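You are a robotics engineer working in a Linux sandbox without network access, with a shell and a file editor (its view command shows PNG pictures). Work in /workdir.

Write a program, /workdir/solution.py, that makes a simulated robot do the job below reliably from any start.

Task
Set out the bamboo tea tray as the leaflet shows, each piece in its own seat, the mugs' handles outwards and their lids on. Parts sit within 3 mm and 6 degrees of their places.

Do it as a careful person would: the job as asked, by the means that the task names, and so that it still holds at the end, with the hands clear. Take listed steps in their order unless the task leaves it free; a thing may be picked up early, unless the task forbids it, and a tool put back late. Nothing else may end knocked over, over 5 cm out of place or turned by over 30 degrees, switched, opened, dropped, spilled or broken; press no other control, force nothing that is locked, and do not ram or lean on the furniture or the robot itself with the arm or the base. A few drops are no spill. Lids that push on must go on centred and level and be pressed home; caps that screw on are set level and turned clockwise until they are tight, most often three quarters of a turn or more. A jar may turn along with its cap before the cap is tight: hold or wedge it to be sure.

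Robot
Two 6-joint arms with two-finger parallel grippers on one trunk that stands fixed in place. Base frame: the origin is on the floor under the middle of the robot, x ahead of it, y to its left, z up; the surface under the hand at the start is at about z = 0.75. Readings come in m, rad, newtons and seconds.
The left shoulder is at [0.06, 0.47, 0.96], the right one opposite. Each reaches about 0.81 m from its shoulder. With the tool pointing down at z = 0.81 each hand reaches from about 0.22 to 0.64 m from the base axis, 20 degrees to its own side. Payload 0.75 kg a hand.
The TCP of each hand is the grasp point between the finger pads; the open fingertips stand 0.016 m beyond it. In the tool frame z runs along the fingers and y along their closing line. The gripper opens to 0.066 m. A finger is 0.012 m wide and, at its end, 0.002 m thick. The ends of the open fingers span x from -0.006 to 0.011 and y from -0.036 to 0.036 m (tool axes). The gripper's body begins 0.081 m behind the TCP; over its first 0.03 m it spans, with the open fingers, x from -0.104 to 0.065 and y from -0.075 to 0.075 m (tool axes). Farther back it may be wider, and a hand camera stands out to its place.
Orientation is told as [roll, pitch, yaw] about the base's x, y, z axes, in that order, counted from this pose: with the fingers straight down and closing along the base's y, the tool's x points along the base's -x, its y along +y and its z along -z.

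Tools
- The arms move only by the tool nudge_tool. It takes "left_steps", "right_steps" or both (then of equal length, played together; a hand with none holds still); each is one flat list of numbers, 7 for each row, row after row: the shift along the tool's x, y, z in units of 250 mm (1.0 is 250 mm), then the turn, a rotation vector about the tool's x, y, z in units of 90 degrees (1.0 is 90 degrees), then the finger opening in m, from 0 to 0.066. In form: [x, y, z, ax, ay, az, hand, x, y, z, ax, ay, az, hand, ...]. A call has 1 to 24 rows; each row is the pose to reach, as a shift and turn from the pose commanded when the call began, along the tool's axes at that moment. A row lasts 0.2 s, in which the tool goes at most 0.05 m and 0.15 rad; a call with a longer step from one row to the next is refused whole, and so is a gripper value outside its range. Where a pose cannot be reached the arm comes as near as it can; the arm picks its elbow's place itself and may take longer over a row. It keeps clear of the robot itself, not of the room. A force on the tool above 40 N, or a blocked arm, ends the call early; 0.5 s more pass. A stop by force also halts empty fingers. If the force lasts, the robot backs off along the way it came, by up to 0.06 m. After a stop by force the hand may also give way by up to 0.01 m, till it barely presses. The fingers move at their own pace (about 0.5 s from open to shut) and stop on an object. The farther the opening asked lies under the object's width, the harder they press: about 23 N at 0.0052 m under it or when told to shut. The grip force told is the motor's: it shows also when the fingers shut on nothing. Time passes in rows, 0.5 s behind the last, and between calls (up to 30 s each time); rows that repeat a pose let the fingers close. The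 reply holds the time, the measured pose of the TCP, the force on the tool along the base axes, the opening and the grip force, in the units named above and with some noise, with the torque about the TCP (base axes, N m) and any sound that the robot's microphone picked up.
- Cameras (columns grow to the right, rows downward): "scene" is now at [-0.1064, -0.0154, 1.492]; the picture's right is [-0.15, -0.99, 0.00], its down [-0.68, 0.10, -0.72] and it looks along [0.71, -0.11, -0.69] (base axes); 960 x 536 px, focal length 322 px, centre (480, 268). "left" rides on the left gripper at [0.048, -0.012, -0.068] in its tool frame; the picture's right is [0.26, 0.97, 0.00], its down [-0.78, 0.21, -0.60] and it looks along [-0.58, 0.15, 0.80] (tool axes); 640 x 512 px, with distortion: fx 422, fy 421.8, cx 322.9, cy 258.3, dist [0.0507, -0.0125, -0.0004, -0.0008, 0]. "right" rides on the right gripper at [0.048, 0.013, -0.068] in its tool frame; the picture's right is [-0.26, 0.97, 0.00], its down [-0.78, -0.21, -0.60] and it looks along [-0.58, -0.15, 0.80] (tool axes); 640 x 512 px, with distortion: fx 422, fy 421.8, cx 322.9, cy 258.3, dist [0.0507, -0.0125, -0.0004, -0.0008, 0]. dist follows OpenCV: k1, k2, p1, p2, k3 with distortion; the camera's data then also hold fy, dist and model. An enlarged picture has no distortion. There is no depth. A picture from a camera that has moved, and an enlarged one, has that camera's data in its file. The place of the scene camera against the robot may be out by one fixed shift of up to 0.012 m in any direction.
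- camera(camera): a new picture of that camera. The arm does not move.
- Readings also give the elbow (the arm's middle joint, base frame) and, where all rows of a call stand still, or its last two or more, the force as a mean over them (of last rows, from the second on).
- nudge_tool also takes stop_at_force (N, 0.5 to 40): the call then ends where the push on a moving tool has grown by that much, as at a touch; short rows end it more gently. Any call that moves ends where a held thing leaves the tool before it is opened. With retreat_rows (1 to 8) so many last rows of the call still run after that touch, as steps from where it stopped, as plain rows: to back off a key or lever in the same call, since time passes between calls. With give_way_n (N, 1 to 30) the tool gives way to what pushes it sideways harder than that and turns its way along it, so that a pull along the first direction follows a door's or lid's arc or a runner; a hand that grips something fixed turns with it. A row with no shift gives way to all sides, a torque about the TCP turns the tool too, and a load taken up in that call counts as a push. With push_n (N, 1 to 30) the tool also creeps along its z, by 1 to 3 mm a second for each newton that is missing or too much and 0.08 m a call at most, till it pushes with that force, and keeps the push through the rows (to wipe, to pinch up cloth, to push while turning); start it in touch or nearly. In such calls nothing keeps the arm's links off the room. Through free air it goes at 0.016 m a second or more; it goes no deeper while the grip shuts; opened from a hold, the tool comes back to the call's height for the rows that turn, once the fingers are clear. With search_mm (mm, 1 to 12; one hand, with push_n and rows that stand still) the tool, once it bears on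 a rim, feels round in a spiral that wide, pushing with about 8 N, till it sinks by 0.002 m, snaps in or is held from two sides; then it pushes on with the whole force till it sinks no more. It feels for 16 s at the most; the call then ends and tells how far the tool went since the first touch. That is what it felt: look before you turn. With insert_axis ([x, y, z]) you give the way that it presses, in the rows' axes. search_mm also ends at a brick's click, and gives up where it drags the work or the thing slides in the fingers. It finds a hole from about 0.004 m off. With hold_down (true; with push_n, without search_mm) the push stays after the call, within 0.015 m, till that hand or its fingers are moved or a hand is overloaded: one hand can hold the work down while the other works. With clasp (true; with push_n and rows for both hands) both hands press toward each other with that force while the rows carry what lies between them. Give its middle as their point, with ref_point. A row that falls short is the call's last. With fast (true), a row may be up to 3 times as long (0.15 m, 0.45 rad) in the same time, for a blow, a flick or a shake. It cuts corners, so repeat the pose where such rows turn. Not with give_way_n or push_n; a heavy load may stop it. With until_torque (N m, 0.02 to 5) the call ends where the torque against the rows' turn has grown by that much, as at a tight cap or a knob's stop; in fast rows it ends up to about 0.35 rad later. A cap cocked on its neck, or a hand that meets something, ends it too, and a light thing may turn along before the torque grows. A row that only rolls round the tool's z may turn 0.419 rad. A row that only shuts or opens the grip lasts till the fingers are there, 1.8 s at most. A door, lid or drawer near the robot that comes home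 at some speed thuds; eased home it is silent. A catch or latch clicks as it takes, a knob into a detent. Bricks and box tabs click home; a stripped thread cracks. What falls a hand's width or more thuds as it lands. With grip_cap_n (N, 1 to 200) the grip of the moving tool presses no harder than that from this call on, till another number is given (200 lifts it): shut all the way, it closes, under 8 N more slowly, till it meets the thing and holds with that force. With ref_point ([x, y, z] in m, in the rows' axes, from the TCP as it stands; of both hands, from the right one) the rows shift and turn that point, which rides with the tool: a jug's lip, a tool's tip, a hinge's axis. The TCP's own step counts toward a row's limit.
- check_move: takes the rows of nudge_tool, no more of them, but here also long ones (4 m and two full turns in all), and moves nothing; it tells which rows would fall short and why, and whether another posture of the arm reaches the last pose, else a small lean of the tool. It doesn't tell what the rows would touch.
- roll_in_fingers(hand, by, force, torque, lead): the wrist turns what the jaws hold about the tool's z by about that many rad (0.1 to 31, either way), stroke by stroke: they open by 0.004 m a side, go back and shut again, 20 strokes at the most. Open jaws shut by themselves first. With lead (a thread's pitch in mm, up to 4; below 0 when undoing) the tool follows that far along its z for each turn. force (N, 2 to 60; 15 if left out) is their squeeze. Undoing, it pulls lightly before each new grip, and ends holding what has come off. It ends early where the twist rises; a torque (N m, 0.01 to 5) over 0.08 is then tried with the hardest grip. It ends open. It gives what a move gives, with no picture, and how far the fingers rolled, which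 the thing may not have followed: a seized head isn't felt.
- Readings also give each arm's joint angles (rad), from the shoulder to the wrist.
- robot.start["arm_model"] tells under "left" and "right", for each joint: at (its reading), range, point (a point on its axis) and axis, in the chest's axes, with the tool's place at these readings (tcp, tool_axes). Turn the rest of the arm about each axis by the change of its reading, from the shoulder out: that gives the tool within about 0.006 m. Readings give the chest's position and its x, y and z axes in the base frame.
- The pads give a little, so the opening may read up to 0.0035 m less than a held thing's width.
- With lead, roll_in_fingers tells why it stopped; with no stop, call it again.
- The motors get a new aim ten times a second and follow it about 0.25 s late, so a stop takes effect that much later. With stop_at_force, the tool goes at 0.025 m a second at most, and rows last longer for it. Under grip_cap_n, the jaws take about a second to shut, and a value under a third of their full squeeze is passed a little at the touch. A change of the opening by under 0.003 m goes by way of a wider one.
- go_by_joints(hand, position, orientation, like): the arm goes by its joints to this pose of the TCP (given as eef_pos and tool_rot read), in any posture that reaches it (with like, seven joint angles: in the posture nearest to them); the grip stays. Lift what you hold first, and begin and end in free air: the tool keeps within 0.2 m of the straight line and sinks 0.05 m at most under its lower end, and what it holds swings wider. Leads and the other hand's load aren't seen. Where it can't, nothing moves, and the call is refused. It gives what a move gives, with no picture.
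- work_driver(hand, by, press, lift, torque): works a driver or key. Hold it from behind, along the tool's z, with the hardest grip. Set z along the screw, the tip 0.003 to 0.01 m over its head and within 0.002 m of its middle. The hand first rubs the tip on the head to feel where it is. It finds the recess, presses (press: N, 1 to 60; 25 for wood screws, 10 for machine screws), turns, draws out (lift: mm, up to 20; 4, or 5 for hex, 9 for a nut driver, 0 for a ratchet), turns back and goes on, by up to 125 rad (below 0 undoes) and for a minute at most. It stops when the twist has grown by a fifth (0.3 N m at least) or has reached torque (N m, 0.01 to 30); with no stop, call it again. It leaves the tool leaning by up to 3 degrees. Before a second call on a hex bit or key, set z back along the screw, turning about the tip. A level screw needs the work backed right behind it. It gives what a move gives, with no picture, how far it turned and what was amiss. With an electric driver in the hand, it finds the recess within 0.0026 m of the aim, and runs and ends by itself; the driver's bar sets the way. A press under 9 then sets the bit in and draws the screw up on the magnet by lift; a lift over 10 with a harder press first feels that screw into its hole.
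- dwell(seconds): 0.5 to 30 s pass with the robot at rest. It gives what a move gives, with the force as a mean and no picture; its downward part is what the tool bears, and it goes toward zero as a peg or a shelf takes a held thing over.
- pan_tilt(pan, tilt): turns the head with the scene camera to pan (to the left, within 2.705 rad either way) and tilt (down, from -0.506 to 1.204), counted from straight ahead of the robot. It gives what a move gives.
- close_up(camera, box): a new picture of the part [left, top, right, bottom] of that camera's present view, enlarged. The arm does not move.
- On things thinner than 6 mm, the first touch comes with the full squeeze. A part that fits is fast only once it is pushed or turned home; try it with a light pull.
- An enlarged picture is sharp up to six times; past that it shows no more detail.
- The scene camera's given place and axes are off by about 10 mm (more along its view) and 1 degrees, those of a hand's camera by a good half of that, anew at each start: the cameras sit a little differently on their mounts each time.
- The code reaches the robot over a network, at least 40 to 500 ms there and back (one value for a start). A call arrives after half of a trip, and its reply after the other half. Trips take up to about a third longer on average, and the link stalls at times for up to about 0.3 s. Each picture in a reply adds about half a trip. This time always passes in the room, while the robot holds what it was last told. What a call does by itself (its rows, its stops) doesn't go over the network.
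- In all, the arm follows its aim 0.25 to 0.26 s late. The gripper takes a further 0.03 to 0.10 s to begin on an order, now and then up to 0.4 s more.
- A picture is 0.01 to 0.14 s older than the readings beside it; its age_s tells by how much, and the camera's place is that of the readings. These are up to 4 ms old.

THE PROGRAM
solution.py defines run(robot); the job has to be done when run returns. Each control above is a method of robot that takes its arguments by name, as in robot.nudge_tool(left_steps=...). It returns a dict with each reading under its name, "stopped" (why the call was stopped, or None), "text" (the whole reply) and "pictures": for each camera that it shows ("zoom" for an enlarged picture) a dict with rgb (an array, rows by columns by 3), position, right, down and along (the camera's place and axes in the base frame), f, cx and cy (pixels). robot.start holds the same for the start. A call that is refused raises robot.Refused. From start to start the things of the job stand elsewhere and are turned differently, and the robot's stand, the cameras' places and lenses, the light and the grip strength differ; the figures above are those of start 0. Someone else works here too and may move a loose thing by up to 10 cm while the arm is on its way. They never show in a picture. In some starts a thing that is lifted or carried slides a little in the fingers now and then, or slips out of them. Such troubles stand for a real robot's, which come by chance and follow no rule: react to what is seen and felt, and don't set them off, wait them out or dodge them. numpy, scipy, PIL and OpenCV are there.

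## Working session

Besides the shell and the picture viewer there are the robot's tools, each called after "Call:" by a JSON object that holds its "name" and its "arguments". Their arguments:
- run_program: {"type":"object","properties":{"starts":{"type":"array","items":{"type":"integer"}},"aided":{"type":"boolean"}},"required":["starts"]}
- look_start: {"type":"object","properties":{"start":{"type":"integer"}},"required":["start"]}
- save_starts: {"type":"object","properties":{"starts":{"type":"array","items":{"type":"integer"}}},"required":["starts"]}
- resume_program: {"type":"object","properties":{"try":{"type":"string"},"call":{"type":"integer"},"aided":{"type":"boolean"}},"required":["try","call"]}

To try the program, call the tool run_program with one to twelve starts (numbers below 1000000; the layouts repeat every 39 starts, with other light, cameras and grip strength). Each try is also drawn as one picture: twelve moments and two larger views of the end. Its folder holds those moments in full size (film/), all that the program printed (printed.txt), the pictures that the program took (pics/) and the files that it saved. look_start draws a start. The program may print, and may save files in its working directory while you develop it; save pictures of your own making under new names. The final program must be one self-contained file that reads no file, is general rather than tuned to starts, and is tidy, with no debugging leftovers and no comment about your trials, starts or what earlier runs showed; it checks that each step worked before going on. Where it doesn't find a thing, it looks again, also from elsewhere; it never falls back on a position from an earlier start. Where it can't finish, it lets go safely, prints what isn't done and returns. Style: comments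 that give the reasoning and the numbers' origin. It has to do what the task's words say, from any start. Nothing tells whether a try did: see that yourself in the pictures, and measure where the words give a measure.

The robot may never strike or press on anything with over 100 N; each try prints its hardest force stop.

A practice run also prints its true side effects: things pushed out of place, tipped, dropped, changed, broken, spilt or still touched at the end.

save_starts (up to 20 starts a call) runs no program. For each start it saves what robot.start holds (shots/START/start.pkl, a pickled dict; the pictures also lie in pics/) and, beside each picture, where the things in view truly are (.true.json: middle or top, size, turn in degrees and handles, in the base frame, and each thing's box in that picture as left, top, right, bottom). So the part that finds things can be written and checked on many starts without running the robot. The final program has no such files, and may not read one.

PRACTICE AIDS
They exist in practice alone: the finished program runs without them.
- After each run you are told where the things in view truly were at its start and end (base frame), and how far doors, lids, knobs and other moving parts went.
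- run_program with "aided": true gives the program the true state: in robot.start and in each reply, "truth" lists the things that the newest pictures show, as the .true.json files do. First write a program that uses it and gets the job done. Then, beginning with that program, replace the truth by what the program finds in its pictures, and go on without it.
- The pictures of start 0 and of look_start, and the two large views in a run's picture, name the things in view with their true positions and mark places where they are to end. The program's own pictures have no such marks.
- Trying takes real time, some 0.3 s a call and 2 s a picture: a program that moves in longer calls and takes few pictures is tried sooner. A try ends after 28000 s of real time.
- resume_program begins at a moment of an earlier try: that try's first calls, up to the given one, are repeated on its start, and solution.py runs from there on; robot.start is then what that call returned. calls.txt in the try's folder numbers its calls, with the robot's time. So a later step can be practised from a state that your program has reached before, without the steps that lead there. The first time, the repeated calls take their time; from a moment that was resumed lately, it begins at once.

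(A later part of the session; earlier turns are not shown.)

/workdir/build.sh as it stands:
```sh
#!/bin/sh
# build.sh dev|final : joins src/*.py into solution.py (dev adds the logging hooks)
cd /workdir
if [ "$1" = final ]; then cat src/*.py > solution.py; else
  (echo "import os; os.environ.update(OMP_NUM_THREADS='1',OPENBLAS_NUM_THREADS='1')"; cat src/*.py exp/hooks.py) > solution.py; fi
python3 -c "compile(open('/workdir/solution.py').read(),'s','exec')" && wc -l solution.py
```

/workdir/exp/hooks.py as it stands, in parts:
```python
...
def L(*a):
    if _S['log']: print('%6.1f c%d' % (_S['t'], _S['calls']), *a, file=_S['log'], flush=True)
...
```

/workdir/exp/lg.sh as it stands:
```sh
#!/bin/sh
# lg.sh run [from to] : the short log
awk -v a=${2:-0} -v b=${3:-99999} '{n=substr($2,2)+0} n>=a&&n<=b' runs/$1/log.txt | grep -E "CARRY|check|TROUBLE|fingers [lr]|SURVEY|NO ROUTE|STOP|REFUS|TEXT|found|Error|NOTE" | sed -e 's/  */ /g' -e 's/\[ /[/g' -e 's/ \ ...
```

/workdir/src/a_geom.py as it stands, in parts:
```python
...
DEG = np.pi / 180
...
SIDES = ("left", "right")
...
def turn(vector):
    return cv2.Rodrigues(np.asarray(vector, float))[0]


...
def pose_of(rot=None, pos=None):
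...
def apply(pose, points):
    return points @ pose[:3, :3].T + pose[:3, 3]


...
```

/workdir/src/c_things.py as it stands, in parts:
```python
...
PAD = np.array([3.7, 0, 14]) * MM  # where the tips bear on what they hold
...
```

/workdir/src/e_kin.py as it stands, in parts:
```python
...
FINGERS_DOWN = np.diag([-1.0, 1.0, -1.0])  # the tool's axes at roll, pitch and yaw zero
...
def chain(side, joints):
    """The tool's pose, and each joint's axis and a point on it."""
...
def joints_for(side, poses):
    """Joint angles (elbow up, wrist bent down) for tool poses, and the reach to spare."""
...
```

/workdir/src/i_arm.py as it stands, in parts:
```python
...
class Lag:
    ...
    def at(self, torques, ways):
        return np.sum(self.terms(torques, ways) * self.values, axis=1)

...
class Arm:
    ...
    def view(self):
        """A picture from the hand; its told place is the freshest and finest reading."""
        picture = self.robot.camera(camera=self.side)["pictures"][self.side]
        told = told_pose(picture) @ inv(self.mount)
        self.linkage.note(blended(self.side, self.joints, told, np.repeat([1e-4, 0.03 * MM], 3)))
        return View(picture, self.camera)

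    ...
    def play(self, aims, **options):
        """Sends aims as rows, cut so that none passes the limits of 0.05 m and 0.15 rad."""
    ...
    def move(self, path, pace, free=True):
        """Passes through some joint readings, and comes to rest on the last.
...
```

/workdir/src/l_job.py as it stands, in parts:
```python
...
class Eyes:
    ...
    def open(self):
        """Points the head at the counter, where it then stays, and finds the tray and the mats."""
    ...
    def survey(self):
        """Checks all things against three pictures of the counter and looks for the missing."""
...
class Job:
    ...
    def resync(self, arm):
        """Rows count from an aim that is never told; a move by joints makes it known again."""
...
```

```bash
cd /workdir
cat > exp/mode.py <<'EOF'
import os
def mode(robot):
    start = int(os.getcwd().split('start')[-1])
    job = Job(robot); rng = np.random.default_rng(start)
    side = SIDES[start % 2]; arm = job.arms[side]; s = 1 if side == 'left' else -1
    for a in job.scene.arms: job.resync(a)
    pose = pose_of(turn(-s*45*DEG*Z) @ turn(-25*DEG*Y) @ FINGERS_DOWN @ turn(0.6*Z), [0.48, s*0.04, 0.93])
    q0 = joints_for(side, pose)[0]; arm.move([q0], Arm.TRAVEL)
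    tq = arm.linkage.torques; sag = arm.lag.at(tq, np.zeros(6)); band = sag - arm.lag.at(tq, np.ones(6))
    L('band', band*1e3, 'sag', sag*1e3)
    # rows per half cycle, first and last amplitude, half cycles
    V = {0: [(1,2.5,0.8,10),(1,2.0,0.8,10),(1,3.0,1.0,16),(2,1.6,0.7,8),(0,0,0,0)],
         1: [(1,2.5,0.8,10),(2,1.4,0.8,6),(2,2.0,0.8,10),(3,1.4,0.7,7),(0,0,0,0)],
         2: [(1,1.6,0.8,10),(1,2.0,0.8,20),(2,1.3,0.8,10),(2,1.6,0.9,4),(1,2.0,1.2,6)],
         3: [(1,1.6,0.8,10),(1,2.0,0.8,20),(2,1.6,0.7,8),(1,1.7,1.7,10),(1,2.0,1.2,6)]}[start]
    out = []
    for v in V:
        res = []
        for k in range(12):
            q = q0 + rng.normal(0, 0.002, 6); before = arm.joints
            if v[0]:
                aims = [q - sag + (-1)**i * a * band for i, a in enumerate(np.linspace(v[1], v[2], v[3])) for _ in range(v[0])]
                arm.play(aims + [q - sag])
            else: arm.move([q], Arm.APPROACH)
            if k % 2 == 0 or 1: arm.view() if k >= 6 else None
            res.append(np.concatenate([arm.joints - q, apply(chain(side, arm.joints)[0], PAD) - apply(chain(side, q)[0], PAD), before - q]))
        res = np.array(res)[1:] * 1e3; out.append((v, res))
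        L(v, 'mean', res[:, :9].mean(0), 'sd', res[:, :9].std(0), 'sd pic', res[5:, 6:9].std(0))
    _pk.dump(out, open('dither.pkl', 'wb'))
EOF
./build.sh dev
```

```text
2656 solution.py
```

Call:
{"name": "run_program", "arguments": {"starts": [0,1,2,3]}}

```text
start 0: the program ran to its end; ended at 277 s after 105 calls; force stops 0; side effects: none; picture: runs/010_start0/film.png
truly, at the start (base frame, m): bamboo tea tray middle [0.54, 0.005, 0.77], turned -90.0 degrees; infuser mug middle [0.643, 0.481, 0.794], turned 110.0 degrees; tea infuser middle [0.523, 0.533, 0.782], turned 150.0 degrees; wooden mug lid middle [0.358, 0.243, 0.77], turned 158.0 degrees; tray spoon middle [0.437, 0.302, 0.764], turned 9.0 degrees; infuser mug middle [0.646, 0.246, 0.801], turned 0.0 degrees; tea infuser middle [0.407, 0.452, 0.787], turned 39.0 degrees; wooden mug lid middle [0.371, -0.012, 0.764], turned -171.0 degrees; tray spoon middle [0.615, 0.322, 0.771], turned -90.0 degrees; tea organiser middle [0.64, -0.312, 0.778], turned -90.0 degrees; divider middle [0.485, -0.222, 0.784], turned -90.0 degrees; milk portion middle [0.485, -0.33, 0.771], turned -90.0 degrees; divider middle [0.485, -0.272, 0.784], turned -90.0 degrees; milk portion middle [0.485, -0.4, 0.771], turned -90.0 degrees; breakfast tea carton middle [0.701, -0.148, 0.782], turned 21.0 degrees; masala tea carton middle [0.399, -0.473, 0.763], turned -136.0 degrees
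truly, at the end (base frame, m): bamboo tea tray middle [0.54, 0.005, 0.77], turned -90.0 degrees; infuser mug middle [0.643, 0.481, 0.794], turned 110.0 degrees; tea infuser middle [0.523, 0.533, 0.782], turned 150.0 degrees; wooden mug lid middle [0.358, 0.243, 0.77], turned 158.0 degrees; tray spoon middle [0.437, 0.302, 0.764], turned 9.0 degrees; infuser mug middle [0.646, 0.246, 0.801], turned 0.0 degrees; tea infuser middle [0.407, 0.452, 0.787], turned 39.0 degrees; wooden mug lid middle [0.371, -0.012, 0.764], turned -171.0 degrees; tray spoon middle [0.615, 0.322, 0.771], turned -90.0 degrees; tea organiser middle [0.64, -0.312, 0.778], turned -90.0 degrees; divider middle [0.485, -0.222, 0.784], turned -90.0 degrees; milk portion middle [0.485, -0.33, 0.771], turned -90.0 degrees; divider middle [0.485, -0.272, 0.784], turned -90.0 degrees; milk portion middle [0.485, -0.4, 0.771], turned -90.0 degrees; breakfast tea carton middle [0.701, -0.148, 0.782], turned 21.0 degrees; masala tea carton middle [0.399, -0.473, 0.763], turned -136.0 degrees

start 1: the program ran to its end; ended at 255 s after 105 calls; force stops 0; side effects: none; picture: runs/010_start1/film.png
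truly, at the start (base frame, m): bamboo tea tray middle [0.44, -0.095, 0.77], turned -90.0 degrees; infuser mug middle [0.575, 0.363, 0.793], turned -44.0 degrees; tea infuser middle [0.345, 0.14, 0.79], turned 92.0 degrees; wooden mug lid middle [0.259, 0.05, 0.764], turned 169.0 degrees; tray spoon middle [0.303, 0.23, 0.765], turned -114.0 degrees; infuser mug middle [0.627, 0.135, 0.797], turned -107.0 degrees; tea infuser middle [0.475, 0.165, 0.79], turned -13.0 degrees; wooden mug lid middle [0.251, 0.318, 0.769], turned 175.0 degrees; tray spoon middle [0.507, 0.232, 0.771], turned 88.0 degrees; tea organiser middle [0.54, -0.412, 0.778], turned -90.0 degrees; divider middle [0.385, -0.322, 0.784], turned -90.0 degrees; milk portion middle [0.385, -0.43, 0.771], turned -90.0 degrees; divider middle [0.385, -0.372, 0.784], turned -90.0 degrees; milk portion middle [0.307, -0.592, 0.763], turned 6.0 degrees; breakfast tea carton middle [0.465, -0.412, 0.79], turned -90.0 degrees; masala tea carton middle [0.465, -0.49, 0.79], turned -90.0 degrees
truly, at the end (base frame, m): bamboo tea tray middle [0.44, -0.095, 0.77], turned -90.0 degrees; infuser mug middle [0.575, 0.363, 0.793], turned -44.0 degrees; tea infuser middle [0.345, 0.14, 0.79], turned 92.0 degrees; wooden mug lid middle [0.259, 0.05, 0.764], turned 169.0 degrees; tray spoon middle [0.303, 0.23, 0.765], turned -114.0 degrees; infuser mug middle [0.627, 0.135, 0.797], turned -107.0 degrees; tea infuser middle [0.475, 0.165, 0.79], turned -13.0 degrees; wooden mug lid middle [0.251, 0.318, 0.769], turned 175.0 degrees; tray spoon middle [0.507, 0.232, 0.771], turned 88.0 degrees; tea organiser middle [0.54, -0.412, 0.778], turned -90.0 degrees; divider middle [0.385, -0.322, 0.784], turned -90.0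 degrees; milk portion middle [0.385, -0.43, 0.771], turned -90.0 degrees; divider middle [0.385, -0.372, 0.784], turned -90.0 degrees; milk portion middle [0.307, -0.592, 0.763], turned 6.0 degrees; breakfast tea carton middle [0.465, -0.412, 0.79], turned -90.0 degrees; masala tea carton middle [0.465, -0.49, 0.79], turned -90.0 degrees

start 2: the program ran to its end; ended at 289 s after 105 calls; force stops 0; side effects: none; picture: runs/010_start2/film.png
truly, at the start (base frame, m): bamboo tea tray middle [0.44, -0.045, 0.77], turned -90.0 degrees; infuser mug middle [0.552, 0.428, 0.793], turned -165.0 degrees; tea infuser middle [0.436, 0.192, 0.79], turned 170.0 degrees; wooden mug lid middle [0.274, 0.374, 0.772], turned 15.0 degrees; tray spoon middle [0.355, 0.272, 0.771], turned -90.0 degrees; infuser mug middle [0.548, 0.192, 0.801], turned 90.0 degrees; tea infuser middle [0.419, 0.434, 0.782], turned -5.0 degrees; wooden mug lid middle [0.325, 0.196, 0.772], turned -90.0 degrees; tray spoon middle [0.548, 0.339, 0.764], turned 98.0 degrees; tea organiser middle [0.54, -0.362, 0.778], turned -90.0 degrees; divider middle [0.385, -0.272, 0.784], turned -90.0 degrees; milk portion middle [0.238, -0.105, 0.763], turned 81.0 degrees; divider middle [0.385, -0.322, 0.784], turned -90.0 degrees; milk portion middle [0.294, -0.54, 0.763], turned -146.0 degrees; breakfast tea carton middle [0.465, -0.362, 0.79], turned -90.0 degrees; masala tea carton middle [0.465, -0.44, 0.79], turned -90.0 degrees
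truly, at the end (base frame, m): bamboo tea tray middle [0.44, -0.045, 0.77], turned -90.0 degrees; infuser mug middle [0.552, 0.428, 0.793], turned -165.0 degrees; tea infuser middle [0.436, 0.192, 0.79], turned 170.0 degrees; wooden mug lid middle [0.274, 0.374, 0.772], turned 15.0 degrees; tray spoon middle [0.355, 0.272, 0.771], turned -90.0 degrees; infuser mug middle [0.548, 0.192, 0.801], turned 90.0 degrees; tea infuser middle [0.419, 0.434, 0.782], turned -5.0 degrees; wooden mug lid middle [0.325, 0.196, 0.772], turned -90.0 degrees; tray spoon middle [0.548, 0.339, 0.764], turned 98.0 degrees; tea organiser middle [0.54, -0.362, 0.778], turned -90.0 degrees; divider middle [0.385, -0.272, 0.784], turned -90.0 degrees; milk portion middle [0.238, -0.105, 0.763], turned 81.0 degrees; divider middle [0.385, -0.322, 0.784], turned -90.0 degrees; milk portion middle [0.294, -0.54, 0.763], turned -146.0 degrees; breakfast tea carton middle [0.465, -0.362, 0.79], turned -90.0 degrees; masala tea carton middle [0.465, -0.44, 0.79], turned -90.0 degrees

start 3: the program ran to its end; ended at 305 s after 105 calls; force stops 0; side effects: none; picture: runs/010_start3/film.png
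truly, at the start (base frame, m): bamboo tea tray middle [0.49, -0.095, 0.77], turned -90.0 degrees; infuser mug middle [0.621, 0.321, 0.801], turned 75.0 degrees; tea infuser middle [0.484, 0.404, 0.782], turned 86.0 degrees; wooden mug lid middle [0.3, 0.329, 0.769], turned 13.0 degrees; tray spoon middle [0.305, 0.065, 0.756], turned -159.0 degrees; infuser mug middle [0.596, 0.146, 0.801], turned 0.0 degrees; tea infuser middle [0.358, 0.184, 0.79], turned 79.0 degrees; wooden mug lid middle [0.405, 0.286, 0.772], turned -68.0 degrees; tray spoon middle [0.5, 0.26, 0.768], turned -176.0 degrees; tea organiser middle [0.59, -0.412, 0.778], turned -90.0 degrees; divider middle [0.435, -0.322, 0.784], turned -90.0 degrees; milk portion middle [0.341, -0.592, 0.763], turned -120.0 degrees; divider middle [0.435, -0.372, 0.784], turned -90.0 degrees; milk portion middle [0.435, -0.5, 0.771], turned -90.0 degrees; breakfast tea carton middle [0.666, -0.185, 0.782], turned 56.0 degrees; masala tea carton middle [0.515, -0.49, 0.79], turned -90.0 degrees
truly, at the end (base frame, m): bamboo tea tray middle [0.49, -0.095, 0.77], turned -90.0 degrees; infuser mug middle [0.621, 0.321, 0.801], turned 75.0 degrees; tea infuser middle [0.484, 0.404, 0.782], turned 86.0 degrees; wooden mug lid middle [0.3, 0.329, 0.769], turned 13.0 degrees; tray spoon middle [0.305, 0.065, 0.756], turned -159.0 degrees; infuser mug middle [0.596, 0.146, 0.801], turned 0.0 degrees; tea infuser middle [0.358, 0.184, 0.79], turned 79.0 degrees; wooden mug lid middle [0.405, 0.286, 0.772], turned -68.0 degrees; tray spoon middle [0.5, 0.26, 0.768], turned -176.0 degrees; tea organiser middle [0.59, -0.412, 0.778], turned -90.0 degrees; divider middle [0.435, -0.322, 0.784], turned -90.0 degrees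; milk portion middle [0.341, -0.592, 0.763], turned -120.0 degrees; divider middle [0.435, -0.372, 0.784], turned -90.0 degrees; milk portion middle [0.435, -0.5, 0.771], turned -90.0 degrees; breakfast tea carton middle [0.666, -0.185, 0.782], turned 56.0 degrees; masala tea carton middle [0.515, -0.49, 0.79], turned -90.0 degrees
```

```bash
cd /workdir && for s in 0 1 2 3; do cut -d' ' -f1- runs/010_start$s/log.txt | grep -E "band|mean" | sed -e 's/  */ /g' | cut -d' ' -f4-; done
```

```text
band [ 2.3 20.1 7.9 2.4 5.1 2.4] sag [-0.2 28.7 3.7 1.4 1.9 1.9]
(1, 2.5, 0.8, 10) mean [ 1. -0.4 1.7 -2. -0.7 -0.2 -0. 0.4 -0.3] sd [2.1 4.1 9.7 1.9 5.1 3.9 1.7 1.1 2.9] sd pic [1.3 1.1 2.8]
(1, 2.0, 0.8, 10) mean [ 1.1 -2. 2.3 -2.7 -2.1 0.6 0. 0.2 0.5] sd [ 1.5 3.4 12.2 1.2 8.5 3.4 1. 1.6 5.4] sd pic [0.8 1.1 4. ]
(1, 3.0, 1.0, 16) mean [ 2.2 -0.8 1.4 -3. -3.2 1. 0.8 0.4 0.3] sd [1.9 4.3 8.9 1.7 6.3 4.5 1.4 1.1 4.4] sd pic [1.1 1.2 3.4]
(2, 1.6, 0.7, 8) mean [ 0.3 2.2 -3.7 -1.3 1.2 -2.6 0.4 -0.5 -0. ] sd [2.9 4.8 8.7 3. 3.6 5.1 1.5 1.7 1.2] sd pic [1.5 1.2 1. ]
(0, 0, 0, 0) mean [ 2. -0.4 1. -1.5 -0.5 0.8 0.6 0.7 -0.1] sd [2.1 1.9 5. 2.4 4.4 3.7 0.9 1.1 1.2] sd pic [0.5 0.5 0.7]
band [ 2.5 19.8 7.9 4. 6.3 4.8] sag [ 0. 29.5 3.6 1.4 3.7 0.2]
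(1, 2.5, 0.8, 10) mean [-0.2 -2.4 4.6 -0.5 -3.9 -0.6 -0.1 -0.3 0. ] sd [1.1 1.6 2. 2.3 2.5 2.8 0.6 0.6 0.7] sd pic [0.5 0.6 0.6]
(2, 1.4, 0.8, 6) mean [-0. -3.5 1.7 -1. -2.9 -2.4 0.3 0.1 1.7] sd [0.6 1.2 3.7 1.6 3.1 1.7 0.5 0.4 1.1] sd pic [0.4 0.4 1.4]
(2, 2.0, 0.8, 10) mean [-0.1 -3.6 4.9 -1.9 -5.7 -2.5 0.3 -0.3 0.8] sd [0.8 2.1 3.6 2. 2.6 2.2 0.5 0.6 0.6] sd pic [0.3 0.4 0.2]
(3, 1.4, 0.7, 7) mean [ 1.3 -4.2 4.4 -2.2 3.1 2.3 -1.4 -0.8 0.6] sd [0.8 2.1 4.7 1.6 3.6 1.5 0.8 0.7 1.7] sd pic [0.7 0.7 1.2]
(0, 0, 0, 0) mean [ 0.3 -0.6 0.5 -1.2 -0.3 0.7 0. -0.1 0.2] sd [1.4 1.4 3.8 2.2 2.7 3. 0.9 0.5 1.2] sd pic [0.7 0.5 0.6]
band [ 2.4 20.2 8.2 2.7 6.7 3.2] sag [-0.1 28.4 4.2 1. 4.3 1.3]
(1, 1.6, 0.8, 10) mean [-0.6 -2.2 1.1 0.4 -1. -1. -0.2 -0.2 1. ] sd [1.4 2.7 3.8 1.4 4.3 2.7 0.7 0.7 1.9] sd pic [0.6 0.4 1. ]
(1, 2.0, 0.8, 20) mean [-1.3 0.7 -0.2 0.3 -1.4 -1.1 -0.3 -0.7 -0.2] sd [1.7 2.7 4.6 2.1 3.8 4.2 1. 0.8 1.8] sd pic [0.7 0.8 1.9]
(2, 1.3, 0.8, 10) mean [-1.2 0.7 1. -0.2 -2.9 -1.9 -0.4 -0.8 -0.6] sd [1.1 2.2 6.5 2.1 3.5 2.7 0.8 1. 2. ] sd pic [0.9 0.8 1.9]
(2, 1.6, 0.9, 4) mean [-0.6 0.6 -4.7 -1.2 -1.4 -0.6 0.6 -1.4 1.5] sd [1.8 2.3 6.7 2.1 4.7 3.6 0.8 1. 2. ] sd pic [0.8 0.9 1.8]
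(1, 2.0, 1.2, 6) mean [-1. 0.6 -2. 0.7 -1.2 -1. 0.2 -0.8 0.5] sd [1.5 2.4 3.9 1.9 4.4 2.2 0.6 0.8 1.5] sd pic [0.6 0.7 1.2]
band [ 2.6 20.5 7.9 2.4 6.3 5.6] sag [-0.1 27.5 3.6 -0.6 3.7 -0.4]
(1, 1.6, 0.8, 10) mean [-0.8 -0.5 4.8 2. -2.8 -1.7 -0.4 -0.6 -1.3] sd [1.2 2.7 5.5 2. 4.4 1.9 0.7 0.9 2.5] sd pic [0.6 0.8 2.6]
(1, 2.0, 0.8, 20) mean [-0.2 2.3 2.7 0.7 -2.3 -1.3 -0.2 -0.3 -2.2] sd [1. 2.5 5.5 2.5 4.1 2.5 0.6 0.6 1.9] sd pic [0.6 0.6 2.2]
(2, 1.6, 0.7, 8) mean [-0.2 -0.4 2.7 0.4 -2.4 -0.3 -0.1 -0.2 -0.6] sd [1.4 1.8 5.1 1.7 4.6 2.9 0.8 0.8 1.9] sd pic [0.9 0.8 2.1]
(1, 1.7, 1.7, 10) mean [-0.9 -0.1 3.6 0.7 -3.4 -3.4 0.1 -0.5 -1. ] sd [1.5 2.3 3.6 2.4 3.6 2.5 0.6 0.7 1. ] sd pic [0.1 0.8 1. ]
(1, 2.0, 1.2, 6) mean [-0.1 -0.9 6.6 -0.3 -2.6 0.2 -0.7 -0.9 -1.8] sd [1.1 2.8 3.2 2.5 2.5 2.6 0.7 0.7 1.6] sd pic [0.3 0.4 1.6]
```

```bash
cd /workdir && ls && wc -l src/*.py
```

```text
build.sh
exp
pics
runs
shots
solution.py
src
start0
tmp
   106 src/a_geom.py
   161 src/c_mesh.py
   250 src/c_things.py
   344 src/d_view.py
    79 src/e_kin.py
   193 src/f_belief.py
   212 src/g_search.py
   221 src/h_scene.py
   202 src/i_arm.py
   170 src/j_grips.py
   238 src/k_route.py
   381 src/l_job.py
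  2557 total
```

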